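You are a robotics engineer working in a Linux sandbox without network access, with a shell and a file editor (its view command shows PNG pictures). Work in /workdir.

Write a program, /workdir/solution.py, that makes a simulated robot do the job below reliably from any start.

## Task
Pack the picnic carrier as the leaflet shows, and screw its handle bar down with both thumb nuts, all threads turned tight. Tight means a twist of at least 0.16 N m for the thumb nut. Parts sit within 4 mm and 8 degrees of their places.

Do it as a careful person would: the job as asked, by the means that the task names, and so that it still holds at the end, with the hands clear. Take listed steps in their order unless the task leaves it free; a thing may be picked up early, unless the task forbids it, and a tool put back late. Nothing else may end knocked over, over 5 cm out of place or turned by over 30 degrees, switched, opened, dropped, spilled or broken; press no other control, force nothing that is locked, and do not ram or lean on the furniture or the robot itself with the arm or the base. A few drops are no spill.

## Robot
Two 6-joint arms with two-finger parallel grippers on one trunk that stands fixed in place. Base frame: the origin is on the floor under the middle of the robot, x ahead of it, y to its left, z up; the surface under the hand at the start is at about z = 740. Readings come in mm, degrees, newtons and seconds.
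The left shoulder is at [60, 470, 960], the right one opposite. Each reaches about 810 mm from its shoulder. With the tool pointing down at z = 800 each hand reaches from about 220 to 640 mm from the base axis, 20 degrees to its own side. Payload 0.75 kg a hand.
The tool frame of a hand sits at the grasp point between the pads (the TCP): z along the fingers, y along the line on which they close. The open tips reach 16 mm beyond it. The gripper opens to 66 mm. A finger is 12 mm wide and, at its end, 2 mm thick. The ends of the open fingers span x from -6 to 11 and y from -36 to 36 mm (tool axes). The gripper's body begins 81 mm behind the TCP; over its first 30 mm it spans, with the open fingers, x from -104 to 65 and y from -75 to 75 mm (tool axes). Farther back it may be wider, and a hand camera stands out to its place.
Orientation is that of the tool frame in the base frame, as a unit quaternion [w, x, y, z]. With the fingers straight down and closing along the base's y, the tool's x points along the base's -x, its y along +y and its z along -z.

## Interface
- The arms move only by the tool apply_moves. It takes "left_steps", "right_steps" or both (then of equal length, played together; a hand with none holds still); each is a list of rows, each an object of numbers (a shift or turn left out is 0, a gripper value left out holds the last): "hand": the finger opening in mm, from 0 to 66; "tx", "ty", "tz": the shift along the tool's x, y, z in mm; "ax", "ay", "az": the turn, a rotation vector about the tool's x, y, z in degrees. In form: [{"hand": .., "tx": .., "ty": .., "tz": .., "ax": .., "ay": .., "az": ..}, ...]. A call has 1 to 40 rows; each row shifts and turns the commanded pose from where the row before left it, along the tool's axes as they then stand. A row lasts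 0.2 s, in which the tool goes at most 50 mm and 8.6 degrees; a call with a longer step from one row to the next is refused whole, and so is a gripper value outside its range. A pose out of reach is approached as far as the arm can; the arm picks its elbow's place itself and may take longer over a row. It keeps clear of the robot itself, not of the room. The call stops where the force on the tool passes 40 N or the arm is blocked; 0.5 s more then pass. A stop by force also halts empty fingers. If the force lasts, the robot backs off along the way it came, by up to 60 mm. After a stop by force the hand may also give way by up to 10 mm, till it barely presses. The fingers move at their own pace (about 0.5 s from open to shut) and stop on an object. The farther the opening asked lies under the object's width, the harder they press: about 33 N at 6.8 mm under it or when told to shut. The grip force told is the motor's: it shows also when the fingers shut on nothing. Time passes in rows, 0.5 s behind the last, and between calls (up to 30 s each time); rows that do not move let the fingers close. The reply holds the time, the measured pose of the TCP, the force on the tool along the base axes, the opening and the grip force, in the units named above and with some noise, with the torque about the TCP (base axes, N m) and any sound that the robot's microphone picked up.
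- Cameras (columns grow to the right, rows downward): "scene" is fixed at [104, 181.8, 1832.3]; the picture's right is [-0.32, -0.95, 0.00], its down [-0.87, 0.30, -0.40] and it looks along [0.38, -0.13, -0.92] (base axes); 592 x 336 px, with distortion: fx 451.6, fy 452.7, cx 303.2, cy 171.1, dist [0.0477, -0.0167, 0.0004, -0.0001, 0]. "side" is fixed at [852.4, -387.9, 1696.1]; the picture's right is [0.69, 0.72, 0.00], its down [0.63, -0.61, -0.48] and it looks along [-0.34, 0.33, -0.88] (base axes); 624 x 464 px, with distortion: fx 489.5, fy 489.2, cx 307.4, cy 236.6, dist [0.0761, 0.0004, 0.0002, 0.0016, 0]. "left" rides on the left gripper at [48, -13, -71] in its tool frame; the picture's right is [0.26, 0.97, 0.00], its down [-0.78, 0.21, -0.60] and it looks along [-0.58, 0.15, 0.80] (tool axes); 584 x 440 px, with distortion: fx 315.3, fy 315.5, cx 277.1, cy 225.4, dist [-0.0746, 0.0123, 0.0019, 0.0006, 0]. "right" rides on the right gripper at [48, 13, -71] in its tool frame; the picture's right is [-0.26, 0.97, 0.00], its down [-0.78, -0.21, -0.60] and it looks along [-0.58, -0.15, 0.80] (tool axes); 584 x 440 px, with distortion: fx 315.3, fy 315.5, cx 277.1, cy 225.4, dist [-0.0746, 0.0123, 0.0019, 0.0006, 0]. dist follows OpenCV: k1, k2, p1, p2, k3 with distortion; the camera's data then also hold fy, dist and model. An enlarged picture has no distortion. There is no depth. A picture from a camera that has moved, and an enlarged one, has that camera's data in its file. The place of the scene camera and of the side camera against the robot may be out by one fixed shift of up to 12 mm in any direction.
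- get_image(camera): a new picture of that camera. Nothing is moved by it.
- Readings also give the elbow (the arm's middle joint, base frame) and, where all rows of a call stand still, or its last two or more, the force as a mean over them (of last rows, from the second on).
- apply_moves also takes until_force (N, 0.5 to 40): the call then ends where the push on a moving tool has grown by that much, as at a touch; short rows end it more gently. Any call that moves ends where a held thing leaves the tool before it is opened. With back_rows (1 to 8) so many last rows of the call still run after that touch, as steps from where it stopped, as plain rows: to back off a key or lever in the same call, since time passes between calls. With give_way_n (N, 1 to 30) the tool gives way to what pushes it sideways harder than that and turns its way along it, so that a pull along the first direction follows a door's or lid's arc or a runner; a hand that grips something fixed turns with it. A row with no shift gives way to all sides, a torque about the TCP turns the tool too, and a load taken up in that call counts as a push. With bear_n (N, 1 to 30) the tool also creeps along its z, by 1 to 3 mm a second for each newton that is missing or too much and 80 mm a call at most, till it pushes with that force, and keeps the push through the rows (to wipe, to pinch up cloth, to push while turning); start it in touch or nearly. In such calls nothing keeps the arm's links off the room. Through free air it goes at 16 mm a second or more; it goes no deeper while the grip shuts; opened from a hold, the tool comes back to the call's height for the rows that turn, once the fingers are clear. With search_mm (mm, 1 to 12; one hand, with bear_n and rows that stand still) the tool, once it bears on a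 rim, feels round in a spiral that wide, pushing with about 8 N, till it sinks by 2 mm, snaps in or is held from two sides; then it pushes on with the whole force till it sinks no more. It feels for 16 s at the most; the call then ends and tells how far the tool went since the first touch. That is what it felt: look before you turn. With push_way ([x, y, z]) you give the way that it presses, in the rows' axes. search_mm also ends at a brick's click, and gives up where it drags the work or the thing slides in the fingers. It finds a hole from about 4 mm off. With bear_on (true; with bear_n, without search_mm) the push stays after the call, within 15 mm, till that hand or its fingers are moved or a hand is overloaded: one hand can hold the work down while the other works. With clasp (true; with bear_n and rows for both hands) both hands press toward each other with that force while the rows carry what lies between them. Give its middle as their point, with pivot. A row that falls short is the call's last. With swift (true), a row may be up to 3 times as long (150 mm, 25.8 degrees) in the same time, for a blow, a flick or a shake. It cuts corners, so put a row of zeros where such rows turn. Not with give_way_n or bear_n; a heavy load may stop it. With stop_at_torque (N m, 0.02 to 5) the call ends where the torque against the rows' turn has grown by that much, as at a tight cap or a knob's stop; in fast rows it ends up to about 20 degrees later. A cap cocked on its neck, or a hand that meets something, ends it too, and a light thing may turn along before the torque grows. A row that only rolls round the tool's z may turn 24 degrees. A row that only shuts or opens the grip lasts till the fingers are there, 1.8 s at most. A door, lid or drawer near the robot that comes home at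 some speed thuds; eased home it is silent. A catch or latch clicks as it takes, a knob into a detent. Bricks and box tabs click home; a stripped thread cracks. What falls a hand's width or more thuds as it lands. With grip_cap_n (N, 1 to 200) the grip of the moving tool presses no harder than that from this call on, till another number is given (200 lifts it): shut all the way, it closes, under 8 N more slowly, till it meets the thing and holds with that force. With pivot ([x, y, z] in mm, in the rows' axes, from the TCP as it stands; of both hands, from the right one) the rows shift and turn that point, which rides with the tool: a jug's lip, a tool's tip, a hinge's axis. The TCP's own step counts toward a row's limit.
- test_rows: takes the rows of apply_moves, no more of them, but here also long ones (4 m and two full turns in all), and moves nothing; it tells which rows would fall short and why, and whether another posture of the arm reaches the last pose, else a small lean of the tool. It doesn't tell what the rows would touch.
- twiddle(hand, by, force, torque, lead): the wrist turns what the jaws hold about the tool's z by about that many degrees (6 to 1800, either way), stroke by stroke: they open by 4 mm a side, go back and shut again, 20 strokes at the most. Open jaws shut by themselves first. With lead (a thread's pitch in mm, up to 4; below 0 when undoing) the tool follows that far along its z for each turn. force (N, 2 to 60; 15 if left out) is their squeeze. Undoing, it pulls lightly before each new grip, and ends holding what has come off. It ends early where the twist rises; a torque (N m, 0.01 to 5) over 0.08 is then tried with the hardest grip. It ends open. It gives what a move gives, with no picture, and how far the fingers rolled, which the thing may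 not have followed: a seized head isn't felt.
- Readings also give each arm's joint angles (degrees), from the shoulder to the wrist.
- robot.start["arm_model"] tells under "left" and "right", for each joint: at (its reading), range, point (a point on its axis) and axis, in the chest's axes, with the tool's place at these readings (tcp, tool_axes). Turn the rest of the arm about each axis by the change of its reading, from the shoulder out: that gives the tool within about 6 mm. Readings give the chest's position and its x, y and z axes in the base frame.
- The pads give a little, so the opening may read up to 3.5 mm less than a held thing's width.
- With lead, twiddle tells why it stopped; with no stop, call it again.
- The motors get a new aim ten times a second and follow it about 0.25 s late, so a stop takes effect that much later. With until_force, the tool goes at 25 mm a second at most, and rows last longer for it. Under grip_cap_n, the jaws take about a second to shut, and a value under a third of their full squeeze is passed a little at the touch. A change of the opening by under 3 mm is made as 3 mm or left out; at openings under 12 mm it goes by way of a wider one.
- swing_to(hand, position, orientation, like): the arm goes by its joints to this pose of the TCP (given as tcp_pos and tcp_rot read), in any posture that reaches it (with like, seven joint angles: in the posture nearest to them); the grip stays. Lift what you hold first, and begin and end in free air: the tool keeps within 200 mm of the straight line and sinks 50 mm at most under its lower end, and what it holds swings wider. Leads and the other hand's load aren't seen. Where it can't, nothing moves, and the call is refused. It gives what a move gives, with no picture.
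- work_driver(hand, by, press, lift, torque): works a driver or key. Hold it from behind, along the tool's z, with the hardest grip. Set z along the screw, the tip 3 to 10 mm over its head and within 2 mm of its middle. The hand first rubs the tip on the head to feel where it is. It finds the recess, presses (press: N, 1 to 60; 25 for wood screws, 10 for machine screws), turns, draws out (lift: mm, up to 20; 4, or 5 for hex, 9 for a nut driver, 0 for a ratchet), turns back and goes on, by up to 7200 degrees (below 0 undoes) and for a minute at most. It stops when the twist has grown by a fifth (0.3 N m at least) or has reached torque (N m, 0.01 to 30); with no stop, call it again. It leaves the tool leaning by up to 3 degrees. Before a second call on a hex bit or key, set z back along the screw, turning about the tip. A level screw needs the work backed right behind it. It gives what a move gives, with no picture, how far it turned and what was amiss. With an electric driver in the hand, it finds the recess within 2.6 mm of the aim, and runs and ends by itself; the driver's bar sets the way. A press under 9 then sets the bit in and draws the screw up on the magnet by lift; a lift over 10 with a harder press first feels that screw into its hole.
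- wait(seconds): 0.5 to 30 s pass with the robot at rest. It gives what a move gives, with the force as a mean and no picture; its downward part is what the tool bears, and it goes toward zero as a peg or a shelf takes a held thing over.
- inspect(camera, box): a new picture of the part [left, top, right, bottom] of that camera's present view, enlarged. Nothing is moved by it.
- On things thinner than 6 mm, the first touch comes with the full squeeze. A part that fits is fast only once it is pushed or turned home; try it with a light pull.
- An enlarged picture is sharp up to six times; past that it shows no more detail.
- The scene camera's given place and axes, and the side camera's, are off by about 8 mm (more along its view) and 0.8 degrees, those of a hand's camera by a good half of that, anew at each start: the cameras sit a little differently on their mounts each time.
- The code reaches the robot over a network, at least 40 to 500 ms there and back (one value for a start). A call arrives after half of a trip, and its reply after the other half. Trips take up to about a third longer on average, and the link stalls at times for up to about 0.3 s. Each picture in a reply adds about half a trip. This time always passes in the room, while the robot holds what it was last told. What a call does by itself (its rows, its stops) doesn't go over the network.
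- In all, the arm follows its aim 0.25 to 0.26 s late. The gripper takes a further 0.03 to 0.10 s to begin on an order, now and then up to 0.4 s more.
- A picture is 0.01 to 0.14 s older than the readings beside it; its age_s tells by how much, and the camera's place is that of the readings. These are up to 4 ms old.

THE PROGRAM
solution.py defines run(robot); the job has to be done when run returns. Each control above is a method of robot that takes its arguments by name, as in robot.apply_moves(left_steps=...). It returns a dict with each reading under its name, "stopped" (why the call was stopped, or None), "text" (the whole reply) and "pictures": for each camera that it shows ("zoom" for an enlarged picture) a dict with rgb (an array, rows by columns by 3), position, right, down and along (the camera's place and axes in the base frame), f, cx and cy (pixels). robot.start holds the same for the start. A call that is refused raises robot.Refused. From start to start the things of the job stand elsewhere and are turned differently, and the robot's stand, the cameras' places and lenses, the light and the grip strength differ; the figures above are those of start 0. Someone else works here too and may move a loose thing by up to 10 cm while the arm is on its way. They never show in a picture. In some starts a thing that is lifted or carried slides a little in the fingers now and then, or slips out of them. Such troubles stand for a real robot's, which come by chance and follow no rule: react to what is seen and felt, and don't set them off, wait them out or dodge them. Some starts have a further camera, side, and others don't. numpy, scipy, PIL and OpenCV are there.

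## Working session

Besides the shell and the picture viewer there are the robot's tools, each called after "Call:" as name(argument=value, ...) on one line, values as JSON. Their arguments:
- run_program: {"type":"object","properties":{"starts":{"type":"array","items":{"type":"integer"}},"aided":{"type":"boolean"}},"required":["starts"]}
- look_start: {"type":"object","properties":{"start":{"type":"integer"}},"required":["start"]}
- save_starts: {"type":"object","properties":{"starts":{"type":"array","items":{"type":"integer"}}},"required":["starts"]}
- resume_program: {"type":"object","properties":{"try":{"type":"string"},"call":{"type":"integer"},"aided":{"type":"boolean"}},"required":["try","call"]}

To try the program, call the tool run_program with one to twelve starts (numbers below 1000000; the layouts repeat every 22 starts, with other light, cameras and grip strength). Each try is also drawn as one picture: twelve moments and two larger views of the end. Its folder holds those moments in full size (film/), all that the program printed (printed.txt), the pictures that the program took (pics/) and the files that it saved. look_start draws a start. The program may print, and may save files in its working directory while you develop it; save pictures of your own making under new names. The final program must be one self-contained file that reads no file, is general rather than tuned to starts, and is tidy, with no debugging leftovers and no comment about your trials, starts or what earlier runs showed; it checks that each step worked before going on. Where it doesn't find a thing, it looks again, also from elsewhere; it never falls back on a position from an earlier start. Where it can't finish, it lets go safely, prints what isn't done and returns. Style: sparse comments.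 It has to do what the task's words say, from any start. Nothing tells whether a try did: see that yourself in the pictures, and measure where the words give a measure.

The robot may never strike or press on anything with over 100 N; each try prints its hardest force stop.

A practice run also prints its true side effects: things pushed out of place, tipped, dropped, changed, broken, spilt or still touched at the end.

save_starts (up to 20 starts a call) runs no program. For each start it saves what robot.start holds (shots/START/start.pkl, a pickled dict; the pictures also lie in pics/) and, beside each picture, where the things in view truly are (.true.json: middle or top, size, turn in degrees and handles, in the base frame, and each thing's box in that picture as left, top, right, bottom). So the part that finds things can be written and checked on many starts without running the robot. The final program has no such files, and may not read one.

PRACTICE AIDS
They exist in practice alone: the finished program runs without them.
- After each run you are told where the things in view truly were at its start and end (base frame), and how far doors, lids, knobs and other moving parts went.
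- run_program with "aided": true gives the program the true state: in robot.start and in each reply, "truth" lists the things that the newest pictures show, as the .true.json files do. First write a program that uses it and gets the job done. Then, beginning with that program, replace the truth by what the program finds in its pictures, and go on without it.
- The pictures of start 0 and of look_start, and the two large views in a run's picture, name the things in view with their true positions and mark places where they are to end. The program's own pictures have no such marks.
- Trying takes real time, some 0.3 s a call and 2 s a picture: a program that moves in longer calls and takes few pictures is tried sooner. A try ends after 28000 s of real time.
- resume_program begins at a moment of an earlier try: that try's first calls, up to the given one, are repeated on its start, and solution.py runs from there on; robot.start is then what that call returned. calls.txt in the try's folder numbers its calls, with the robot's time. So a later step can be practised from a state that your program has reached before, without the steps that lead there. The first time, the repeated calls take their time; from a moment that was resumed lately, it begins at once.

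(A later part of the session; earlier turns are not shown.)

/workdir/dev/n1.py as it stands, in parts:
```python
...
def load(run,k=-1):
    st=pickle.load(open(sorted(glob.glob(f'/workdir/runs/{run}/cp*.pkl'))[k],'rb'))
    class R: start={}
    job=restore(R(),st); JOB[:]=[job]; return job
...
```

```bash
cd /workdir && cat src/h_job.py src/z_main.py
```

```text
AIMS = [(0, 0), (0, 0), (1.5, 0), (-1.5, 0), (0, 1.5), (0, -1.5), (0, 0)]


def seated(kind, miss, play=np.inf):
    """Whether a part that misses its seat by so much is all the way in. A shallow foot must be in on all sides."""
    if kind in SHALLOW:
        return norm(miss[:2]) < play and miss[2] + 50 * np.radians(np.abs(miss[3:5]).max()) < 2.7
    return norm(miss[:2]) < play and miss[2] < 4 and norm(miss[3:5]) < 7


class Job(Cell):
    """The leaflet's steps."""

    def undone(self):
        return [part.name for part in self.parts if part.seat is None or (part.kind == 'nut' and not part.tight)]

    def prepare(self):
        for arm in self.arms:
            arm.sync()
        self.persist(self.search, [self.frame, self.leaflet])
        self.persist(self.calibrate, 5)
        self.leaflet.lost = True
        self.persist(self.search, [self.leaflet] + self.parts)
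        self.measure_desk()
        checkpoint(self, 'surveyed') #D

    def measure_desk(self):
        """The table is sure to reach as far as the things on it do."""
        rims = np.vstack([put(thing.T, thing.footprint)[:, :2] for thing in self.things()])
        self.desk = np.array([rims.min(0), rims.max(0)])

    def place_frame(self):
        """Bring the frame to where the hands reach all of it."""
        station = choose_station(self.arms, self.desk, self.frame, self.things(self.frame))
        trace('station', self.frame.T[:2, 3], yaw_of(self.frame.T), '->', station[:2, 3], yaw_of(station)) #D
        start = self.frame.T
        for _ in range(16):
            if self.persist(self.work_towards, station):
                break
        if self.frame.T is not start:
            self.persist(self.calibrate, 3)

    def work_towards(self, station):
        """Clear one part, or move the frame. True when nothing is left to do."""
        left = offset(station, self.frame.T)
        arrived = norm(left[:2]) < 8 and abs(left[5]) < 4
        path = slide_path(self.frame.T, self.frame.T if arrived else station, 25)
        choices = [choice for name, seats in STEPS for choice in self.clearings(name, seats, path)]
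        transfer, part = min(choices, key=lambda choice: choice[0].cost, default=(None, None))
        if transfer and transfer.arm:
            trace('clear', part.name, transfer.cost, part.T[:2, 3], '->', transfer.T[:2, 3]) #D
            self.shift(part, transfer)
            return False
        for _, part in choices:
            hemmed = taking_costs(self.arms, part, self.things()).min() == np.inf
            if hemmed and (arrived or in_the_way(path, part)) and self.make_room(part):
                return False
        if not arrived:
            self.carry_frame(path)
        return arrived

    def clearings(self, name, seats, path):
        """Transfers for the parts of this name that are in the frame's way, or from where the packed carrier bars their way."""
        parts = [part for part in self.parts if part.name == name]
        kind, carrier = parts[0].kind, np.vstack([TRUNK, put(path[-1], carrier_before(name))])
        swept = np.vstack([put(T, self.frame.footprint) for T in path])
        targets = [Reach(self.arms, kind, path[-1] @ pose(seat + Z * FITS[kind].early), carrier, True) for seat in seats]
        direct = {(part, target): relay(Reach(self.arms, kind, part.T, carrier), target).cost for part in parts for target in targets}
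        order = min(itertools.permutations(parts), key=lambda order: sum(min(direct[pair], 30) for pair in zip(order, targets)))
        for part, target in zip(order, targets):
            cost, now = np.inf if in_the_way(path, part) else direct[part, target], self.points(part)
            if cost > target.cost.min() + REGRIP + 3:
                spots, stop_cost = free_spots(part, self.desk, now, swept)
                early, late = (Reach(self.arms, kind, spots, points) for points in (now, np.vstack([now, carrier])))
                transfer = relay(Reach(self.arms, kind, part.T, now), target, [late, early, early], stop_cost, 1)
                if transfer.cost + 3 <= cost:
                    yield transfer, part

    def carry_frame(self, path):
        """Pinch the frame and take it, just off the table, as far along the path as one grip allows."""
        frame = self.frame
        cost = np.maximum.accumulate(strains(self.arms, 'frame', path)[..., 0]) + of_grips('frame', 'cost')[:, 0]
        cost += np.linspace(25, 0, len(path))[:, None, None]
        cost[:4] = np.inf
        posts = put(inv(frame.T), frame.crown[frame.crown[:, 2] > TABLE + 40])
        for k in np.argsort(cost, None):
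            end, a, row = np.unravel_index(k, cost.shape)
            arm, grip = self.arms[a], grips_on('frame')[row, 0]
            if cost.flat[k] == np.inf:
                raise Trouble('no hand can move the frame')
            others = posts[norm(posts[:, :2] - put(grip.G, grip.pad)[:2], axis=1) > 30]
            if all(tightness(T @ grip.G, grip.opening, np.vstack([self.points(frame), put(T, others)])) < 1 for T in path[:end + 1]):
                break
        trace('carry', arm.side, row, end, cost.flat[k]) #D
        self.take(arm, frame, grip)
        start, hover = frame.T, 0
        while put(grip.G, grip.pad)[2] < 100 and frame.T[2, 3] < start[2, 3] + 2.5 and hover < 25:
            hover += 5
            arm.follow([arm.joints(shifted(start, hover * Z) @ inv(frame.held))], learn=False)
        trace('  lifted', hover, offset(frame.T, start)) #D
        way = np.array([shifted(T, hover * Z) @ inv(frame.held) for T in slide_path(start, path[end], 40)])
        arm.follow(timed(arm, arm.joints(way), 50.0), learn=False)
        lag = offset(path[end], frame.T) * [1, 1, 0, 0, 0, 1]
        lead = nudged(path[end], lag.clip(-15, 15)) @ inv(frame.held)
        arm.follow(arm.line(shifted(lead, hover * Z), 30, way[-1]), learn=False)
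        trace('  carried', lag, offset(frame.T, path[end]), arm.gap) #D
        arm.move(resting('frame', frame.T) @ inv(frame.held), 15, learn=False)
        self.let_go(arm)
        frame.T = resting('frame', frame.T)
        self.spot(arm.look(), frame)

    def seat_for(self, kind, seat):
        """The seat's pose in the frame's axes, as near to its place as the tier or flask under it allows."""
        under = [part for part in self.packed() if part.kind in ('tier', 'flask') and norm(part.seat[:2, 3] - seat[:2]) < 10]
        if not under:
            return pose(seat)
        below = max(under, key=lambda part: part.seat[2, 3])
        top, play = put(below.seat, Z * below.height)[:2], 0.3 if kind == 'divider' else 0.7
        yaw = wrap(yaw_of(below.seat), 90) if below.kind == 'tier' else 0
        return level((*np.clip(seat[:2], top - play, top + play), seat[2]), yaw - np.clip(yaw, -0.4, 0.4))

    def fetch(self, name, seats):
        """Take one of the loose parts of this name so that it can go on one of the seats."""
        kind = name.split()[-1]
        ends = np.array([self.frame.T @ shifted(self.seat_for(kind, seat), FITS[kind].early * Z) for seat in seats])
        for _ in range(5):
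            choices = []
            for part in (part for part in self.parts if part.name == name and part.seat is None):
                points = self.points(part)
                source, target = Reach(self.arms, kind, part.T, points), Reach(self.arms, kind, ends, points, True)
                transfer = relay(source, target)
                if transfer.cost > source.taking_costs().min() + target.cost.min() + REGRIP:
                    spots, stop_cost = free_spots(part, self.desk, points, self.frame.crown)
                    transfer = relay(source, target, [Reach(self.arms, kind, spots, points)] * 3, stop_cost)
                choices.append((transfer, part))
            transfer, part = min(choices, key=lambda choice: choice[0].cost)
            trace('fetch', name, transfer.cost, transfer.stops, transfer.arm and transfer.T[:2, 3]) #D
            if not transfer.arm and not part.shaken:
                part.lose()
                raise Again(f'no grip takes the {name} where it seems to be')
            if not transfer.arm or transfer.stops:
                self.advance(part, transfer)
            else:
                if kind in SHALLOW:
                    # In the hand, this part hides the carrier.
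                    self.travel(transfer.arm, shifted(transfer.T @ transfer.leave.G, 50 * Z), 66)
                    self.see_carrier(transfer.arm, transfer.arm.look())
                self.take(transfer.arm, part, transfer.take)
                return transfer.arm, seats[norm(ends - transfer.T, axis=(1, 2)).argmin()], transfer.leave
        raise Again(f'no grip takes the {name} to its place')

    def observe(self, arm, S=None):
        """Measure the load and the carrier. Given a seat, make sure that this hold still takes the load there."""
        view, fit = self.see_load(arm)
        if fit.score < 0.2 and fit.count > 40:
            raise Again(f'the {arm.load.name} can not be made out in the fingers')
        self.see_carrier(arm, view)
        if S is not None:
            self.check_hold(arm, S)

    def check_hold(self, arm, S):
        part = arm.load
        askew, tool = tilt_of(inv(part.grip.G @ part.held)), self.frame.T @ shifted(S, FITS[part.kind].early * Z) @ inv(part.held)
        if askew > (7 if part.kind == 'nut' else 12) or rise_of_hand(tool, arm.gap, self.points(part), -1) or strain(arm, tool) == np.inf:
            trace('  askew', askew, rise_of_hand(tool, arm.gap, self.points(part), -1), strain(arm, tool)) #D
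            raise Again(f'the {part.name} has slid too far in the fingers')

    def pack(self, name, seats):
        """Put one part of this name on one of the seats."""
        arm, seat, grip = self.fetch(name, seats)
        part, S = arm.load, self.seat_for(arm.load.kind, seat)
        S = S @ level((0, 0, 0), yaw_of(grip.G @ inv(part.grip.G)))
        if part.kind == 'nut':
            self.start_nut(arm, S)
        else:
            self.insert(arm, S)
        self.let_go(arm)
        self.confirm(arm, part, S)

    def insert(self, arm, S):
        """Lower the load onto the seat S, wiggling as it enters."""
        part, (depth, early, probe, sways, twist), drift = arm.load, FITS[arm.load.kind], np.zeros(2)

        def goal(up, aside=(0, 0), yaw=0.0):
            return self.frame.T @ shifted(S, (*aside, up)) @ level((0, 0, 0), yaw) @ inv(part.held)

        above = goal(depth + 15)
        self.travel(arm, shifted(above, Z * rise_of(arm, arm.joints(above), arm.gap, self.points(part), 18, part)))
        self.observe(arm, S)
        if arm.T[2, 3] > above[2, 3] + 25:
            arm.move(goal(depth + 15), 70)
        for attempt, aim in enumerate(AIMS):
            aside = aim - drift / 2
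            arm.move(goal(depth + 5), 40)
            self.observe(arm, S)
            if part.kind == 'bar':
                self.watch_bar(arm)
            arm.move(goal(depth + 2.5, aside), 20)
            arm.settle(goal(depth + 2.5, aside), 0.6, part.held[:3, 3])
            trace('  aligned', offset(arm.T @ part.held, goal(0) @ part.held)) #D
            bottom = early or (0.5 if part.kind == 'cup' else -3)
            low = max(depth - probe, bottom)
            heights = np.linspace(depth + 2, low, int(3 * (depth + 2 - low)) + 1)
            wiggle = []
            for k, up in enumerate(heights):
                size, a = min(k, len(heights) - 1 - k, 4) / 4, k * np.pi / 4
                sway = size * sways[attempt > 0] * np.array([np.cos(a), np.sin(a)])
                wiggle.append(goal(up, aside + sway, size * twist * np.sin(0.83 * a)))
            arm.follow(arm.joints(np.array(wiggle)), learn=False)
            trace('  wiggled', low, offset(arm.T @ part.held, goal(0) @ part.held)) #D
            if low > bottom and (inv(self.frame.T @ S) @ part.T)[2, 3] < low + probe / 2 + 1:
                arm.move(goal(bottom), 20, learn=False)
            self.observe(arm)
            miss = offset(inv(self.frame.T) @ part.T, S)
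            trace('  bottom', miss) #D
            # The depth of a shallow foot is hard to see while it is held; at the last try, a look after letting go decides.
            if seated(part.kind, miss - np.r_[early * Z, 0, 0, 0]) or (attempt == len(AIMS) - 1 and part.kind in SHALLOW and miss[2] < 6):
                arm.move(goal(miss[2] + 0.8), 15, learn=False)
                arm.settle(goal(miss[2] + 0.8), 0.7, part.held[:3, 3], 2 * (part.kind in ('tier', 'lid', 'cup')))
                if (inv(self.frame.T @ S) @ part.T)[2, 3] > miss[2] + 2.5:
                    arm.move(goal(miss[2] - 0.5), 15, learn=False)
                trace('  centred', offset(inv(self.frame.T) @ part.T, S)) #D
                return
            drift = np.clip(miss[:2] - aside, -4, 4)
            arm.move(shifted(arm.T, Z * (depth + 5 - miss[2])), 20, learn=False)
            self.check_hold(arm, S)
        raise Again(f'the {part.name} does not go in')

    def watch_bar(self, arm):
        """The hand's camera can't see the bar's ends, so a fixed camera tells how they stand to the studs."""
        bar, corners = arm.load, np.r_[np.eye(3), -np.eye(3)] * [70, 60, 20]
        for camera in sorted(self.cameras):
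            boxes = [self.cameras[camera].box_round(put(self.frame.T, corners + [x, 0, 180])) for x in (POST - 20, 20 - POST)]
            views = [self.fixed_view(camera, box) for box in boxes]
            bar.T = arm.T @ bar.held
            if self.register(views, np.array([3, 3, 3, 0.4, 0.4, 0.4])):
                self.cameras[camera].T = views[0].T
                sights = [(self.furnish(view, bar), bar.shape) for view in views]
                fits = {x: Fit(sights, bar.T @ pose((x, 0, 0)), np.array([3, 3, 1, 1, 1, 1]), None, WIDE) for x in range(-56, 57, 4)}
                fit = fits[max(fits, key=lambda x: fits[x].count * (fits[x].score - 0.3) - abs(x) / 2)]
                trace('  bars', ' '.join(f'{f.score:.2f}/{f.count}/{(inv(bar.T) @ f.T)[0, 3]:.1f}' for f in fits.values()), show='bar2', view=sights[1][0], items=[(bar.shape, fit.T)]) #D
                trace('  bar', camera, fit.score, fit.count, offset(inv(self.frame.T) @ fit.T, inv(self.frame.T) @ bar.T), np.diag(fit.doubt) ** .5, show='bar', view=self.furnish(views[0], bar), items=[(bar.shape, fit.T)]) #D
                if fit.score > 0.3 and np.diag(fit.doubt)[:2].max() < 0.8 ** 2:
                    bar.T, bar.held = fit.T, inv(arm.T) @ fit.T
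                    return

    def confirm(self, arm, part, S):
        """Look whether the part that was let go sits on the seat S."""
        view = arm.look()
        part.T = self.frame.T @ S @ level((0, 0, 8 * (part.kind == 'nut')), yaw_of(inv(self.frame.T @ S) @ part.T))
        self.see_carrier(arm, view)
        finder = Finder(self.furnish(view, part))
        fit = finder.rate(part, Fit([(finder.view, part.shape)], part.T, np.array([3, 3, 4, 2, 2, 3]), None, WIDE), True)
        miss = offset(inv(self.frame.T) @ fit.T, S)
        trace('RESULT', part.name, fit.merit, fit.score, miss, show='result', view=finder.view, items=[(part.shape, fit.T)]) #D
        part.T = fit.T
        if part.kind in SHALLOW:
            return self.examine(part, S)
        if fit.merit < 0.12:
            part.lose()
            raise Again(f'the {part.name} did not stay')
        if part.kind != 'nut' and not seated(part.kind, miss, 3.2):
            raise Again(f'the {part.name} does not sit right')
        part.seat = inv(self.frame.T) @ fit.T

    def examine(self, part, S):
        """A shallow foot may ride on the rim below it. Close views from three sides tell whether it sits in the seat S."""
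        T, above = self.frame.T @ S, [other for other in self.packed() if other.kind == 'divider' and part.name == 'green tier']
        views, was, part.seat = self.close_views(part, T), part.T, None
        for view in views:
            self.register([view], np.array([2, 2, 1.5, 0.3, 0.3, 0.6]))
        finders = [Finder(self.furnish(view, part)) for view in views]
        starts = [was, T] + [T @ pose(p) for p in circle(5, 3, 4)]
        merit, part.T = max((consensus(finders, part, start) for start in starts), key=lambda fit: fit[0])
        miss = offset(inv(self.frame.T) @ part.T, S)
        miss[5] = wrap(miss[5], 90)
        for finder in finders: trace('EXAMINED', part.name, merit, miss, show='exam', view=finder.view, items=[(part.shape, part.T)]) #D
        if merit > 0.17 and seated(part.kind, miss, 3.2):
            part.seat = nudged(S, miss * [1, 1, 0, 0, 0, 1])
            return
        for other in above:
            other.seat = None
        if merit < 0.17:
            part.lose()
        raise Again(f'the {part.name} does not sit right')

    def check_stack(self):
        """Make sure that the tiers have not been knocked askew. The topmost part tells."""
        stack = [part for part in self.packed() if part.kind in SHALLOW]
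        if stack and not any(part.kind == 'bar' for part in self.packed()):
            self.examine(stack[-1], stack[-1].seat)

    def put_right(self, part):
        """A nut that is found on a stud stays there."""
        x, y, z = put(inv(self.frame.T), part.T[:3, 3])
        if part.kind == 'nut' and np.hypot(abs(x) - POST, y) < 10 and z > POST_TOP and tilt_of(part.T) < 10:
            part.seat = pose((np.sign(x) * POST, 0, POST_TOP + 16.5))
        else:
            super().put_right(part)

    def recover(self):
        super().recover()
        self.check_stack()

    def over_stud(self, arm, S, up, roll, held):
        """The tool pose that has a nut, sitting at held in the fingers, up over the seat S with the wrist at this roll."""
        T = level(put(self.frame.T @ S, up * Z))
        return T @ level((0, 0, 0), arm.joints(T @ inv(held))[5] - roll) @ inv(held)

    def start_nut(self, arm, S):
        """Set the held nut on its stud and turn it until the thread has it."""
        nut, depth = arm.load, FITS['nut'].depth

        def goal(up, roll=-130, aside=(0, 0)):
            return self.over_stud(arm, S @ pose((*aside, 0)), depth + up, roll, nut.held)

        self.travel(arm, goal(40))
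        self.observe(arm, S)
        for aside in AIMS:
            self.travel(arm, goal(25), margin=3.0)
            self.observe(arm, S)
            arm.move(goal(2, aside=aside), 30)
            arm.settle(goal(2, aside=aside), 0.5, nut.held[:3, 3])
            trace('  aligned', offset(inv(self.frame.T) @ arm.T @ nut.held, S)[:3]) #D
            turning = [goal(max(2 - k * 0.7, -5.5), -130 + 7.5 * k, aside) for k in range(38)]
            arm.follow(arm.joints(np.array(turning)), learn=False)
            self.observe(arm, S)
            miss = offset(inv(self.frame.T) @ nut.T, S)
            trace('  turned', miss[:3], arm.twist) #D
            low = arm.T
            if miss[2] > depth - 1.8 or norm(miss[:2]) > 3:
                # A light pull tells for sure whether the thread has it.
                arm.move(shifted(low, 10 * Z), 20, learn=False)
                trace('  pulled', offset(arm.T, low)[:3]) #D
            if arm.T[2, 3] < low[2, 3] + 4:
                return arm.move(low, 15, learn=False)
        raise Again('the nut does not start on its stud')

    def see_nut(self, arm, nut):
        """Correct the carrier's pose so that it is exact at this nut."""
        view = arm.look()
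        self.see_carrier(arm, view)
        fit = Fit([(view, nut.shape)], nut.T, np.array([2, 2, 0.7, 0.3, 0.3, 0.1]), None, WIDE)
        trace('  nut', fit.score, offset(fit.T, nut.T)[:3]) #D
        if fit.score > 0.25:
            self.set_frame(shifted(self.frame.T, offset(fit.T, nut.T)[:3] * [1, 1, 0]))

    def tighten(self, nut):
        """Run a started nut down, stroke by stroke, and turn it tight."""
        S = pose((np.sign(nut.seat[0, 3]) * POST, 0, POST_TOP + 10.5))
        centred, deep = (inv(Grip((0, 0, 9.5), 90, 0, 27, pad=(x, 0, 10)).G) for x in (0.5, 2.5))
        arm = min(self.arms, key=lambda arm: strain(arm, self.over_stud(arm, S, 5, 0, centred)))
        idle, up, home = [], nut.seat[2, 3] - S[2, 3], False
        self.travel(arm, self.over_stud(arm, S, up + 25, -140, centred), 44, margin=3.0)
        for _ in range(20):
            self.see_nut(arm, nut)
            tool = self.over_stud(arm, S, up, -60 if home else -145, deep if home else centred)
            arm.move(tool, 40)
            arm.settle(tool, 0.6, (0, 0, 10))
            trace('  before', offset(arm.T @ pose((0, 0, 10)), tool @ pose((0, 0, 10)))[:3]) #D
            # Fingers that snap shut would jolt the tiers about.
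            arm.fingers(0, grip_cap_n=6)
            trace('  soft', arm.gap) #D
            arm.fingers(0, grip_cap_n=200)
            trace('  grip', offset(arm.T, tool)[:3], arm.gap, 'up', up) #D
            if not 23 < arm.gap < 29:
                raise Again('the fingers miss the nut')
            # A hand that lags behind the sinking nut would lift the carrier.
            arm.follow([arm.joints(shifted(arm.T, -2 * Z))], learn=False)
            if home and self.twist_home(arm, np.median(idle) if idle else 0.15):
                nut.tight = True
                self.let_go(arm)
                return arm.sync()
            before = arm.q[5]
            if not home and arm.roll(290, 15.0, stop_at_torque=0.08):
                idle.append(arm.twist)
                up = max(up - 290 / 360, 0)
                trace('  stroke', arm.twist, arm.gap, arm.q[5]) #D
                # Fingertips that rest on the bar would walk off the nut as the wrist turns back.
                arm.follow([arm.q] * 3 + [arm.joints(shifted(arm.T, 6 * Z))], 44, False)
                arm.roll(-290)
            else:
                trace('  met', arm.twist, arm.gap, arm.q[5] - before) #D
                up, home = max(up - (arm.q[5] - before) / 360, 0), not home
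                arm.play([arm.aim, shifted(arm.aim, 10 * Z), shifted(arm.aim, 30 * Z)], 44)
                arm.sync()
                self.travel(arm, self.over_stud(arm, S, up + 25, -60 if home else -145, centred), margin=3.0)
            nut.seat = shifted(S, up * Z)
        raise Trouble('a nut does not come tight')

    def twist_home(self, arm, idle):
        """Turn on by small steps. True once the twist, less the wrist's own friction, is well over what is asked."""
        twists, gap = [0.0], arm.gap
        for _ in range(30):
            arm.roll(3.0 if twists[-1] < 0.08 else 1.0)
            twists.append(arm.twist - idle)
            if min(twists[-2:]) > 0.25 or arm.gap < gap - 2:
                break
        trace('  twists', idle, np.array(twists), gap, arm.gap) #D
        arm.roll(-2.0)
        return np.sort(twists)[-2] > 0.22

    def proceed(self):
        """Do the first of the leaflet's steps that is still open."""
        for nut in (part for part in self.packed() if part.kind == 'nut' and not part.tight):
            checkpoint(self, 'tighten') #D
            return self.tighten(nut)
        for name, seats in STEPS:
            taken = [part.seat[:2, 3] for part in self.packed() if part.name == name]
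            free = [seat for seat in seats if all(norm(p - seat[:2]) > 10 for p in taken)]
            if free:
                checkpoint(self, name) #D
                if name == 'bar':
                    self.check_stack()
                return self.pack(name, free)

    def work(self):
        self.prepare()
        self.place_frame()
        self.finish()

    def finish(self):
        for _ in range(30):
            self.persist(self.proceed)
            if not self.undone():
                return self.persist(self.park_both)
        raise Trouble('the parts do not stay in their places')


def run(robot):
    job = Job(robot)
    try:
        job.work()
    except Exception as trouble:
        print(f'Gave up: {trouble}. Not done: {", ".join(job.undone()) or "taking the hands away"}.')
        job.withdraw()
    else:
        print('The carrier is packed and both nuts are tight.')
```

```bash
cd /workdir && sed -n 1330,1345p solution.py; awk 'length>130{print FILENAME": "FNR": "length}' solution.py; grep -n "trace\|checkpoint\|traceback\|open(" solution.py; python3 - <<'E'
import ast,collections,re
src=open('solution.py').read()
t=ast.parse(src)
names=collections.Counter(re.findall(r'[A-Za-z_]\w*',src))
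for n in ast.walk(t):
    if isinstance(n,(ast.FunctionDef,ast.ClassDef)) and names[n.name]<2 and not n.name.startswith('__'): print('unused def',n.name)
for n in t.body:
    if isinstance(n,ast.Assign):
        for x in ast.walk(n.targets[0]):
            if isinstance(x,ast.Name) and names[x.id]<2: print('unused const',x.id)
    if isinstance(n,(ast.Import,ast.ImportFrom)):
        for a in n.names:
            if names[(a.asname or a.name)]<2: print('unused import',a.name)
for f in ast.walk(t):
    if isinstance(f,ast.FunctionDef):
        st={x.id for x in ast.walk(f) if isinstance(x,ast.Name) and isinstance(x.ctx,ast.Store)}|{a.arg for a in f.args.args}
        ld={x.id for x in ast.walk(f) if isinstance(x,ast.Name) and isinstance(x.ctx,ast.Load)}
        u=st-ld-{'_','self'}
        if u: print(f.name,u)
at=collections.Counter(x.attr for x in ast.walk(t) if isinstance(x,ast.Attribute) and isinstance(x.ctx,ast.Load))
for x in ast.walk(t):
    if isinstance(x,ast.Attribute) and isinstance(x.ctx,ast.Store) and not at[x.attr]: print('attr never read',x.attr)
E
grep -n "#" solution.py | head -40; head -20 runs/053_start105/calls.txt; ls runs/053_start105 | head -20; cat runs/053_start105/printed.txt | head
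```

```text
def timed(arm, path, speed):
    """The path cut into rows, with gentle ends."""
    T = arm.tool(path)
    length = np.maximum(norm(np.diff(T[:, :3, 3], axis=0), axis=1), (np.abs(np.diff(path, axis=0)) * [6, 6, 6, 6, 6, 4]).max(1))
    along = np.r_[0, np.cumsum(length + 1e-6)]
    pace = np.ones(max(int(np.ceil(along[-1] / (0.2 * speed))), 1))
    pace = np.convolve(pace, [1, 2, 1])
    stops = np.cumsum(pace) / pace.sum() * along[-1]
    return np.array([np.interp(stops, along, joint) for joint in path.T]).T


class Cell:
    """The arms, the things, and how they are found and moved about."""

    def __init__(self, robot):
        self.robot = robot
solution.py: 319: 131
solution.py: 351: 139
solution.py: 352: 134
solution.py: 428: 138
solution.py: 607: 135
solution.py: 629: 136
solution.py: 1005: 132
solution.py: 1101: 131
solution.py: 1112: 133
solution.py: 1205: 132
solution.py: 1297: 131
solution.py: 1463: 132
solution.py: 1888: 134
solution.py: 1912: 133
solution.py: 1980: 138
solution.py: 2029: 138
solution.py: 2050: 133
hit {'nr'}
282:# How a part may lie when it has fallen over: its turn from upright, and its turn about its own axis.
316:# Log brightness, red over green and blue over green, against the table's wood, and how much each varies; also in glare.
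343:# The leaflet's steps: the parts and their seats in the frame's axes.
349:# How far above its seat a part enters and is let go, how far it is first tried, and its wiggle at the first and at later tries.
1100:# To turn a part upright: its width, and where along its axis it is held from its top's side and from its foot's.
1102:# To push a flat part over from its side: where the fingertips start, before its foot, aside and above the table.
1600:            # Edges that all run one way don't tell how far along them the carrier stands.
1624:        # Things swing about the line between the pads; the bar also rolls about its round handle.
1632:                # Things slide along the fingers rather than across them, and seldom swing.
1961:                    # In the hand, this part hides the carrier.
2028:            # The depth of a shallow foot is hard to see while it is held; at the last try, a look after letting go decides.
2137:                # A light pull tells for sure whether the thread has it.
2163:            # Fingers that snap shut would jolt the tiers about.
2168:            # A hand that lags behind the sinking nut would lift the carrier.
2178:                # Fingertips that rest on the bar would walk off the nut as the wrist turns back.
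1 0.8 s swing_to
2 1.6 s swing_to
3 5.3 s apply_moves
4 8.7 s apply_moves
5 8.8 s get_image
6 8.9 s inspect
7 9.1 s inspect
8 9.2 s inspect
9 9.4 s inspect
10 9.5 s inspect
11 9.7 s inspect
12 9.8 s inspect
13 10.0 s inspect
14 10.1 s inspect
15 20.6 s apply_moves
16 21.4 s swing_to
17 21.5 s get_image
18 25.2 s apply_moves
19 26.0 s swing_to
20 26.1 s get_image
calls.txt
cp0066.pkl
cp0167.pkl
cp0214.pkl
cp0242.pkl
cp0292.pkl
cp0335.pkl
cp0379.pkl
cp0423.pkl
cp0452.pkl
cp0483.pkl
cp0592.pkl
cp0618.pkl
cp0645.pkl
cp0695.pkl
cp0788.pkl
cp0817.pkl
cp0857.pkl
cp0883.pkl
cp0974.pkl
FINISHED real 1568
RSS 342 calls 1101 time 1902.6
END []
```

```bash
cd /workdir && cat dev/main.py; sed -n 395,420p runs/053_start106/trace.txt | cut -c1-200 | head -5; grep -n -A60 "fetch cup" runs/053_start106/trace.txt | cut -c1-150 | tail -90
```

```text
import pickle, time, traceback, base64, zlib
np.set_printoptions(precision=2, suppress=True, linewidth=200)
RESUMED = False
OUT = functools.lru_cache(None)(lambda: open('trace.txt', 'w'))
LOG, NSHOT, T0 = [], [0], time.time()
class Rec:
    def __init__(s, robot): s.r = robot; s.start = robot.start; s.Refused = robot.Refused; LOG.append(('start', {}, {k: v for k, v in robot.start.items() if k != 'pictures'}))
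    def __getattr__(s, name):
        def f(**k):
            r = getattr(s.r, name)(**k)
            LOG.append((name, k, {**r, 'pictures': {c: {**p, 'rgb': p['rgb'].shape} for c, p in r.get('pictures', {}).items()}})); return r
        return f
def overlay(view, items, k=1):
    im = cv2.resize(view.rgb[..., ::-1].clip(0, 255).astype(np.uint8), None, fx=k, fy=k, interpolation=cv2.INTER_CUBIC)
    for n, (shape, T) in enumerate(items):
        for u in view.pixels(put(T, view.outline(shape, T)[0])):
            cv2.circle(im, tuple(((u + .5) * k * 16 - 8).astype(int)), 8, [(255, 255, 0), (255, 0, 255), (0, 255, 0)][n % 3], -1, cv2.LINE_AA, 4)
    return im
def trace(*a, show=None, view=None, items=(), quiet=False):
    n = len(LOG) - 1 + BASE_CALL
    print(n, *[f'{x:.2f}' if isinstance(x, (float, np.floating)) else x for x in a], file=OUT(), flush=True)
    if show: keep(n, show, view, items); NSHOT[0] += 1; cv2.imwrite(f'o{n:04d}_{NSHOT[0] % 10}{show}.jpg', overlay(view, items), [1, 88])
SHOTS, JOB = [], []
def name_of(shape):
    if isinstance(shape, Group): return [(name_of(s), T) for s, T in shape.members]
    return next((k for k, v in SHAPES.items() if v is shape), None) or ('hand' if shape.solids is HAND else 'forearm' if shape.solids[0] is FOREARM else float(2 * (shape.solids[0].corners[:, 1].min() + 0.1)))
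def keep(n, show, view, items):
    d = {k: v for k, v in view.__dict__.items() if k not in ('rgb', 'bodies')}
    d['jpg'] = cv2.imencode('.jpg', view.rgb.clip(0, 255).astype(np.uint8), [1, 96, cv2.IMWRITE_JPEG_SAMPLING_FACTOR, cv2.IMWRITE_JPEG_SAMPLING_FACTOR_444])[1]
    SHOTS.append(dict(n=n, show=show, view=d, bodies=[(name_of(s), T, m) for s, T, m in view.bodies], items=[(name_of(s), T) for s, T in items],
                      things=[(t.name, t.T, t.seat, t.held, t.lost) for t in JOB[0].things()]))
def state_of(job):
    return dict(arms=[{k: v for k, v in a.__dict__.items() if k not in ('robot', 'both', 'load')} for a in job.arms],
        things=[{k: v for k, v in t.__dict__.items() if k in ('T', 'seat', 'lost', 'not_at', 'tight', 'shaken')} for t in [job.frame, job.leaflet] + job.parts],
        cams={k: v.T for k, v in job.cameras.items()}, desk=job.desk, x=job.calibration.x, places=job.calibration.places,
        mounts=[job.calibration.mounts[a] for a in job.arms], sights=[(job.arms.index(s[0]), *s[1:]) for s in job.calibration.sights],
        pics={k: {**p, 'rgb': p['rgb'].shape} for k, p in job.robot.start['pictures'].items()}, call=len(LOG) - 1 + BASE_CALL,
        start={k: job.robot.start[k] for k in ('arm_model', 'chest position')})
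def checkpoint(job, tag):
    print('=====', len(LOG) - 1 + BASE_CALL, tag, f'real {time.time() - T0:.0f}', file=OUT(), flush=True)
    pickle.dump(state_of(job), open(f'cp{len(LOG) - 1 + BASE_CALL:04d}.pkl', 'wb'))
def restore(robot, st):
    last = dict(robot.start)
    robot.start = {**last, **st['start'], 'pictures': {k: {**p, 'rgb': np.zeros(p['rgb'], np.uint8)} for k, p in st['pics'].items()}}
    for a in st['arms']:
        s = a['side']
        for k, v in ((s + '_tcp_rot', [1, 0, 0, 0]), (s + '_tcp_pos', [0, 0, 0]), (s + '_finger_gap', 0), (s + '_wrist_torque', [0, 0, 0]), (s + '_joint angles', [])): robot.start.setdefault(k, v)
    job = Job(robot)
    for a, d in zip(job.arms, st['arms']): a.__dict__.update(d)
    for t, d in zip([job.frame, job.leaflet] + job.parts, st['things']): t.__dict__.update(d)
    for k, T in st['cams'].items(): job.cameras[k].T = T
    job.desk = st.get('desk', DESK)
    c = job.calibration; c.x, c.places, c.mounts = st['x'], st['places'], dict(zip(job.arms, st['mounts']))
    c.sights = [(job.arms[s[0]], *s[1:]) for s in st['sights']]
    return job
BASE_CALL = 0
def resume(self):
    if len(self.calibration.places) < 2 and not self.packed():
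        self.place_frame()
    self.finish()
def run(robot):
    global RESUMED, BASE_CALL
    robot = Rec(robot)
    try:
        if 'STATE' in globals():
            st = pickle.loads(zlib.decompress(base64.b64decode(STATE))); job = restore(robot, st); RESUMED = True; BASE_CALL = st['call']
        else: job = Job(robot)
        JOB.append(job); (resume if RESUMED else Job.work)(job); print('FINISHED', f'real {time.time() - T0:.0f}')
    except Exception as e: traceback.print_exc(file=OUT()); OUT().flush(); print(repr(e)); job.withdraw()
    finally:
        import resource; print('RSS', resource.getrusage(0).ru_maxrss // 1024, 'calls', len(LOG), 'time', next(r['time'] for _, _, r in LOG[::-1] if 'time' in r))
        pickle.dump(LOG, open('log.pkl', 'wb')); pickle.dump(SHOTS, open('shots.pkl', 'wb'))
        print('END', job.undone())
779 register 0.72 491 [ 0.61  0.02 -0.51 -0.06 -0.08  0.3 ]
779 register 0.67 852 [ 0.55 -0.87 -1.2  -0.1  -0.09  0.17]
779 register 0.73 673 [ 0.36  0.67 -0.6  -0.01  0.01  0.06]
779 EXAMINED lid 0.58 [ 0.32 -0.04  0.39  0.16 -0.2   0.07]
779 EXAMINED lid 0.58 [ 0.32 -0.04  0.39  0.16 -0.2   0.07]
345-658   bottom [ 2.94 -1.43 18.25 -0.75 -0.51  0.16]
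346-661   held 0.76 233 [ 0.77 -0.06 -0.8  -0.53 -0.18  0.06] gap 40.10
347-661   carrier 0.63 380 [-0.22  0.16  0.    0.13  0.04 -0.08]
348-673   aligned [ 0.53  2.95 30.32  0.55 -0.46 -0.01]
349-675   wiggled 7 [-1.26  1.01 15.51  0.58  0.02  0.25]
350-676   held 0.75 233 [ 0.77 -0.05 -0.78 -0.55 -0.22  0.06] gap 40.10
351-676   carrier 0.60 355 [ 0.27 -0.21  0.12 -0.12 -0.05  0.12]
352-676   bottom [ 0.91  1.2  15.28  0.12 -0.68  0.12]
353-679   held 0.76 233 [ 0.77 -0.05 -0.78 -0.56 -0.18  0.06] gap 40.10
354-679   carrier 0.62 407 [-0.12 -0.2  -0.81  0.09  0.06 -0.15]
355-691   aligned [ 2.65  0.73 30.78  0.4  -0.26  0.12]
356-693   wiggled 7 [ 3.01  3.74 21.02  0.69 -0.77  0.03]
357-694   held 0.77 234 [ 0.77 -0.05 -0.75 -0.57 -0.22  0.05] gap 39.90
358-694   carrier 0.60 390 [-0.11  0.3   0.58  0.08 -0.01 -0.02]
359-694   bottom [ 3.71 -3.2  20.1  -0.61 -0.61  0.04]
360-697   held 0.77 234 [ 0.78 -0.05 -0.75 -0.55 -0.2   0.05] gap 39.90
361-697   carrier 0.62 409 [-0.77 -0.63 -0.07 -0.11  0.11  0.04]
362-709   aligned [ 0.96  1.75 33.08  0.64 -0.25  0.11]
363-711   wiggled 7 [ 2.11  3.84 22.15  0.6  -0.87  0.07]
364-712   held 0.77 235 [ 0.78 -0.05 -0.73 -0.57 -0.21  0.05] gap 39.90
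365-712   carrier 0.58 387 [ 0.74  0.8   0.18  0.08 -0.09 -0.09]
366-712   bottom [ 3.35 -1.39 21.94 -0.68 -0.43  0.2 ]
367-713 AGAIN the cup does not go in
368-718   held 0.75 232 [ 0.79 -0.06 -0.77 -0.47 -0.26  0.03] gap 39.90
369-720   down [ 2.64 -1.24  0.36  0.16 -0.25 -0.21]
370-725 spot cup 0.57 0.75 [ 3.17 -0.92 -0.08 -0.   -0.01  0.01] 1.00
371-737 register 0.68 403 [ 1.27 -0.37 -0.83 -0.08 -0.05  0.29]
372-737 register 0.66 825 [ 0.58 -1.01 -0.94 -0.1  -0.03  0.22]
--
378:737 fetch cup 0.89 0 [369.54  29.04]
379-740 spot cup 0.39 0.78 [ 0.12 -0.05 -0.01 -0.   -0.01 -0.  ] 1.00
380-743   near cup 0.78 0.73 219 [-0.04  0.05  0.07 -0.01 -0.08  0.  ]
381-746 took cup right tilt 10.00 gap 40.70 [ 0.38  0.26  0.4   0.15  0.07 -0.39] q [41. 68. 45.  1. 60. 14.]
382-749   held 0.77 234 [-1.88  0.05 -3.41  0.1  -0.24 -0.02] gap 40.70
383-749   carrier 0.63 413 [ 0.14  0.02 -0.16  0.    0.02  0.05]
384-751   held 0.76 234 [-1.87  0.06 -3.4   0.09 -0.21 -0.02] gap 40.70
385-751   carrier 0.60 403 [ 0.06 -0.09  0.19 -0.07 -0.04  0.09]
386-755   aligned [-0.52  0.35 20.91 -0.04 -0.13  0.16]
387-757   wiggled 7 [ 1.04  1.23 12.47  0.38 -0.21 -0.26]
388-759   held 0.73 235 [-1.87  0.05 -3.39  0.1  -0.21 -0.03] gap 40.70
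389-759   carrier 0.61 337 [ 0.04 -0.38  0.03 -0.17 -0.06  0.11]
390-759   bottom [ 0.28  0.1   3.95  0.26 -0.15 -0.1 ]
391-763   centred [ 0.17  1.19  3.78 -0.    0.16 -0.14]
392-767   carrier 0.66 413 [ 0.02  0.32  0.21  0.3   0.16 -0.21]
393-767 RESULT cup 0.43 0.78 [ 0.64  1.36 -0.4   0.03  0.02  0.07]
394-===== 767 bar real 950
395-779 register 0.72 491 [ 0.61  0.02 -0.51 -0.06 -0.08  0.3 ]
396-779 register 0.67 852 [ 0.55 -0.87 -1.2  -0.1  -0.09  0.17]
397-779 register 0.73 673 [ 0.36  0.67 -0.6  -0.01  0.01  0.06]
398-779 EXAMINED lid 0.58 [ 0.32 -0.04  0.39  0.16 -0.2   0.07]
399-779 EXAMINED lid 0.58 [ 0.32 -0.04  0.39  0.16 -0.2   0.07]
400-779 EXAMINED lid 0.58 [ 0.32 -0.04  0.39  0.16 -0.2   0.07]
401-779 fetch bar 0.25 0 [336.75 -18.3 ]
402-782 spot bar 0.59 0.79 [ 0.27  1.21 -0.14  0.01  0.01  0.12] 1.00
403-785   near bar 0.79 0.79 291 [ 0.04  0.36 -0.14  0.11  0.02 -0.06]
404-788 took bar right tilt 0.00 gap 10.10 [ 0.21  0.48  0.89 -0.19 -0.02 -0.22] q [12. 41. 90.  3. 52. 27.]
405-791   held 0.71 157 [ 0.21  0.03  0.77 -0.04  0.06 -0.06] gap 10.10
406-791   carrier 0.79 120 [-0.05  0.   -0.49 -0.08 -0.05  0.19]
407-793   held 0.76 156 [ 0.21  0.08  0.59 -0.08  0.25  0.03] gap 10.10
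408-793   carrier 0.75 117 [ 0.16 -0.03 -0.08 -0.04  0.01 -0.03]
409-795 register 0.51 552 [ 0.73 -0.18 -0.53  0.08 -0.34 -0.05]
410-795   bars 0.33/266/-56.0 0.34/261/-51.8 0.35/252/-48.1 0.36/245/-43.9 0.37/235/-40.0 0.39/227/-36.0 0.40/216/-31.8 0.41/211/-27.7 0.43/207/-23.9 
411-795   bar scene 0.82 132 [ 1.33 -0.04  0.05 -0.57 -0.16 -0.08] [0.54 0.37 0.99 0.87 0.79 0.32]
412-800   aligned [ 0.64  0.55 23.35  0.09 -0.17 -0.17]
413-801   wiggled 9.60 [-1.13 -0.74  8.46 -0.25  0.14 -0.02]
414-803   held 0.75 159 [-1.01  0.12  0.43  0.59  0.4   0.16] gap 10.10
415-803   carrier 0.80 107 [-0.02 -0.   -0.05  0.08 -0.01  0.13]
416-803   bottom [-0.17  0.92  0.66 -0.13  0.3  -0.01]
417-804   centred [-0.17  0.77  1.03 -0.04  0.08  0.07]
418-808   carrier 0.76 198 [ 0.14 -0.05  0.29 -0.08  0.01 -0.22]
419-808 RESULT bar 0.67 0.76 [-1.19  1.06 -0.05  0.46  0.08  0.01]
420-===== 808 nut real 1003
421-808 fetch nut 0.41 0 [336.96 101.29]
422-812 spot nut 0.51 0.59 [-0.38  0.42 -0.01 -0.   -0.   -0.  ] 1.01
423-815   near nut 0.59 0.48 114 [ 0.16  0.17  0.13 -0.    0.01  0.  ]
424-819 took nut left tilt 0.00 gap 26.20 [-0.55 -0.5  -0.42  0.13 -0.11 -0.07] q [-21.  51.  80.   3.  49. -80.]
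425-822   held 0.46 131 [-0.3   0.1  -0.47  0.11 -0.1  -0.  ] gap 26.20
426-822   carrier 0.75 122 [-0.01  0.09 -0.11 -0.05 -0.    0.17]
427-825   held 0.48 131 [-0.25  0.12 -0.63  0.16 -0.16 -0.01] gap 26.20
428-825   carrier 0.75 107 [-0.09  0.47 -0.05  0.    0.    0.02]
429-826   aligned [-0.17  0.41 11.48]
430-828   held 0.54 125 [ 0.22  0.06 -1.77  0.44 -0.56 -0.01] gap 26.00
431-828   carrier 0.51 522 [-0.32 -0.31  0.7   0.   -0.02 -0.32]
432-828   turned [0.1  0.22 5.33] 0.10
433-833   carrier 0.55 481 [ 0.27 -0.09 -0.08  0.    0.03  0.17]
434-833 RESULT nut 0.42 0.46 [ -0.05  -0.23   6.66  -0.02   0.12 129.45]
435-===== 833 tighten real 1038
436-837   carrier 0.67 137 [-0.17  0.47 -0.83  0.08  0.    0.04]
437-837   nut 0.49 [ 0.08 -0.1  -0.1 ]
438-839   before [-0.47 -0.37  0.72]
```

```bash
cd /workdir && sed -n 296,346p runs/053_start106/trace.txt | cut -c1-170; python3 - <<'E'
import pickle,numpy as np
np.set_printoptions(precision=1,suppress=True,linewidth=200)
L=pickle.load(open('runs/053_start106/log.pkl','rb'))
for i in range(604,640):
    n,k,r=L[i]
    if 'right_tcp_pos' in r: print(i,n,len(k.get('right_steps',[])),np.array(r['right_tcp_pos']),np.array(r['right_ft_force']),np.array(r['right_joint angles']),r['stopped'])
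E
```

```text
563 spot cup 0.53 0.68 [-0.37  0.38 -0.02 -0.   -0.   -0.  ] 1.00
568   near cup 0.68 0.62 216 [ 0.26  0.43  0.05 -0.06 -0.03 -0.  ]
572 took cup right tilt 0.00 gap 40.30 [ 0.51  0.27 -0.09 -0.04 -0.01  0.03] q [15. 67. 47.  4. 69. 46.]
575   held 0.71 249 [-0.27 -0.05 -2.81  0.07 -0.22  0.  ] gap 40.30
575   carrier 0.66 416 [ 0.29 -0.16 -0.48 -0.04 -0.04  0.07]
577   held 0.72 250 [-0.27 -0.05 -2.81  0.08 -0.29  0.  ] gap 40.30
577   carrier 0.64 466 [-0.11  0.43 -0.08 -0.07 -0.07 -0.05]
580   aligned [ 0.24  0.19 20.16  0.16  0.01 -0.13]
582   wiggled 7 [-0.75  0.39  9.64 -0.1   0.06  0.43]
584   held 0.71 248 [-0.29 -0.04 -2.77  0.04 -0.32  0.  ] gap 40.30
584   carrier 0.64 496 [-0.07 -0.3   0.11 -0.06 -0.   -0.06]
584   bottom [0.16 1.18 2.68 0.23 0.05 0.25]
586   centred [-0.52  0.53  3.22 -0.13  0.05  0.24]
590   carrier 0.69 643 [0.15 0.2  0.29 0.16 0.08 0.08]
590 RESULT cup 0.41 0.67 [-0.57  0.4   0.11 -0.13 -0.09  0.16]
===== 590 cup real 764
590 fetch cup 0.90 0 [369.68  29.16]
593 spot cup 0.40 0.79 [-0.48  0.6  -0.08 -0.   -0.01 -0.  ] 1.00
596   near cup 0.79 0.73 217 [-0.1   0.53 -0.08 -0.   -0.06  0.  ]
600 took cup right tilt 10.00 gap 40.10 [ 0.99  0.23 -0.33 -0.18 -0.    0.18] q [39. 64. 52.  1. 57. 11.]
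603   held 0.77 236 [ 0.75 -0.07 -0.85 -0.48 -0.15  0.08] gap 40.10
603   carrier 0.63 383 [-0.38 -0.02  0.    0.    0.05 -0.04]
605   held 0.76 236 [ 0.76 -0.06 -0.89 -0.53 -0.21  0.08] gap 40.10
605   carrier 0.60 382 [ 0.46 -0.05  0.11 -0.09 -0.07  0.06]
606   aligned [ 0.34 -0.11 21.12  0.05 -0.03 -0.12]
608   wiggled 7 [ 0.35  0.69  6.67 -0.42  0.18  0.12]
610   held 0.77 236 [ 0.76 -0.05 -0.88 -0.55 -0.21  0.08] gap 40.10
610   carrier 0.58 374 [-0.2  -0.56 -1.01 -0.05 -0.    0.06]
610   bottom [ 1.77 -1.17  5.25  0.02  0.15  0.14]
613   held 0.75 236 [ 0.76 -0.05 -0.88 -0.57 -0.22  0.08] gap 40.10
613   carrier 0.60 390 [0.23 0.22 0.9  0.04 0.03 0.06]
619   aligned [-0.89 -0.26 21.1   0.22  0.08  0.2 ]
621   wiggled 7 [ 0.4   2.09 14.64  0.52 -0.41 -0.  ]
622   held 0.76 236 [ 0.77 -0.05 -0.86 -0.55 -0.22  0.08] gap 40.10
622   carrier 0.61 378 [-0.17  0.36  0.11  0.01 -0.07 -0.05]
622   bottom [ 1.84 -0.52 14.23 -0.17 -0.48  0.03]
625   held 0.75 236 [ 0.78 -0.05 -0.87 -0.57 -0.19  0.08] gap 40.10
625   carrier 0.60 380 [-0.03 -0.28 -0.18  0.01  0.06 -0.1 ]
637   aligned [ 0.45  1.04 26.61  0.25 -0.14  0.05]
639   wiggled 7 [ 1.33  4.92 16.58  0.79 -0.44  0.13]
640   held 0.75 235 [ 0.77 -0.05 -0.85 -0.56 -0.21  0.07] gap 40.10
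640   carrier 0.60 382 [-0.15  0.3   0.34 -0.02 -0.05  0.02]
640   bottom [ 4.67 -1.39 16.46 -0.34 -0.79  0.11]
643   held 0.76 235 [ 0.78 -0.05 -0.85 -0.56 -0.18  0.07] gap 40.10
643   carrier 0.61 398 [ 0.16 -0.15 -0.28  0.01  0.03 -0.08]
655   aligned [ 0.73  0.38 28.61  0.49 -0.08  0.12]
657   wiggled 7 [ 1.21  3.14 18.32  0.59 -0.89  0.18]
658   held 0.76 234 [ 0.77 -0.05 -0.82 -0.56 -0.21  0.07] gap 40.10
658   carrier 0.61 390 [-0.04 -0.    0.15 -0.04 -0.02  0.09]
658   bottom [ 2.94 -1.43 18.25 -0.75 -0.51  0.16]
661   held 0.76 233 [ 0.77 -0.06 -0.8  -0.53 -0.18  0.06] gap 40.10
604 apply_moves 6 [368.7  22.6 900.7] [0.8 0.7 3.1] [ 55.7  45.9   0.   49.6   6.6  77.2 -18.7] None
606 apply_moves 2 [370.5  21.5 897.4] [-5.7 -8.4 -0.7] [ 55.7  46.4   0.   49.2   6.   77.6 -18.1] None
607 apply_moves 40 [370.9  22.7 886. ] [1.9 1.  2. ] [ 55.8  47.4   0.   49.4   6.   76.6 -18.4] None
608 apply_moves 3 [370.6  22.6 883. ] [-0.1  0.   2.5] [ 55.8  47.7   0.   49.4   6.   76.5 -18.4] None
609 apply_moves 3 [371.3  23.4 881.2] [ 7.9 11.3  0.4] [ 55.8  47.7   0.   49.9   6.   75.7 -18.5] None
611 apply_moves 8 [371.8  24.3 900.9] [-1.7 -3.9 -4.7] [ 55.8  47.8   0.   45.9   5.9  79.9 -18.2] None
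612 apply_moves 1 [370.4  22.2 897.1] [11.8 17.3 -0.6] [ 55.8  47.1   0.   48.    5.9  78.5 -18.3] None
614 apply_moves 1 [370.4  22.1 897.3] [ 8.6 13.8 -1.2] [ 55.8  47.    0.   48.    5.9  78.6 -18.3] None
615 apply_moves 1 [370.6  21.9 899.9] [11.3 17.3  0.5] [ 55.8  46.3   0.   48.9   5.9  77.7 -18.4] None
616 apply_moves 1 [370.7  21.8 900. ] [11.1 16.2  0.1] [ 55.7  46.3   0.   48.9   5.9  77.7 -18.4] None
617 apply_moves 1 [370.6  21.9 900.1] [ 9.9 16.8 -0.9] [ 55.7  46.1   0.   49.2   6.2  77.5 -18.6] None
618 apply_moves 1 [370.6  21.4 899.4] [11.9 15.8  0.1] [ 55.7  46.1   0.   49.4   6.1  77.3 -18.1] None
619 apply_moves 1 [369.3  21.1 897.3] [5.  6.  2.3] [ 55.7  46.    0.   49.9   6.3  77.1 -18.7] None
620 apply_moves 40 [370.5  23.2 891.3] [-0.2 -0.4  2.2] [ 55.8  46.5   0.   50.2   6.2  75.9 -18.3] None
621 apply_moves 3 [370.5  23.3 890.7] [-0.5  0.5  2.7] [ 55.8  46.5   0.   50.3   6.2  75.8 -18.3] None
623 apply_moves 4 [370.6  25.4 904.3] [-0.8 -0.5 -5.4] [ 55.8  46.6   0.   47.6   6.3  78.3 -18.3] None
624 apply_moves 2 [369.7  24.1 903.5] [13.  17.3  0.2] [ 55.8  46.5   0.   47.9   6.3  78.5 -18.3] None
626 apply_moves 3 [371.1  23.8 903.9] [11.4 15.7 -0.3] [ 55.8  46.4   0.   47.9   5.9  78.3 -17.8] None
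627 apply_moves 1 [370.9  23.7 903.3] [ 4.7  7.5 -1.6] [ 55.8  46.4   0.   48.    5.9  78.2 -18.2] None
628 apply_moves 1 [370.2  24.3 901.7] [ 9.5 15.6 -0.6] [ 55.8  46.3   0.   48.6   6.1  77.6 -18.2] None
629 apply_moves 1 [369.8  22.5 901.6] [ -7.2 -10.1  -0.7] [ 55.8  46.3   0.   48.6   6.   78.  -17.8] None
630 apply_moves 1 [370.3  23.  901.5] [ 2.6  5.6 -2.4] [ 55.8  46.3   0.   48.6   6.   77.8 -18.4] None
631 apply_moves 1 [370.5  23.5 901.6] [-5.1 -6.9  0.2] [ 55.8  46.3   0.   48.6   6.   77.7 -18.1] None
632 apply_moves 1 [369.8  23.2 901.6] [ 4.9  7.7 -1.2] [ 55.8  46.3   0.   48.6   6.2  78.  -18. ] None
633 apply_moves 1 [369.4  22.4 901.6] [-1.6 -0.5 -3.8] [ 55.8  46.3   0.   48.6   6.2  78.2 -18.1] None
634 apply_moves 1 [370.3  22.  901.7] [ 0.1  1.4 -3. ] [ 55.8  46.3   0.   48.6   6.   78.2 -18.1] None
635 apply_moves 1 [370.4  22.  901.9] [ 0.   1.3 -2.7] [ 55.8  46.3   0.   48.5   6.   78.2 -18.1] None
636 apply_moves 1 [370.5  22.1 902.2] [ 0.3  1.8 -2.3] [ 55.8  46.3   0.   48.5   6.   78.2 -18.1] None
637 apply_moves 1 [370.5  22.2 902.7] [ 0.4  1.7 -2.2] [ 55.7  46.2   0.   48.5   6.   78.2 -18.1] None
638 apply_moves 40 [371.6  25.9 893.1] [ 0.2 -0.6  3.4] [ 55.8  46.9   0.   49.2   6.1  76.2 -18.3] None
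639 apply_moves 3 [371.4  25.9 892.6] [ 0.9 -1.6  2.7] [ 55.8  46.9   0.   49.2   6.1  76.2 -18.3] None
```

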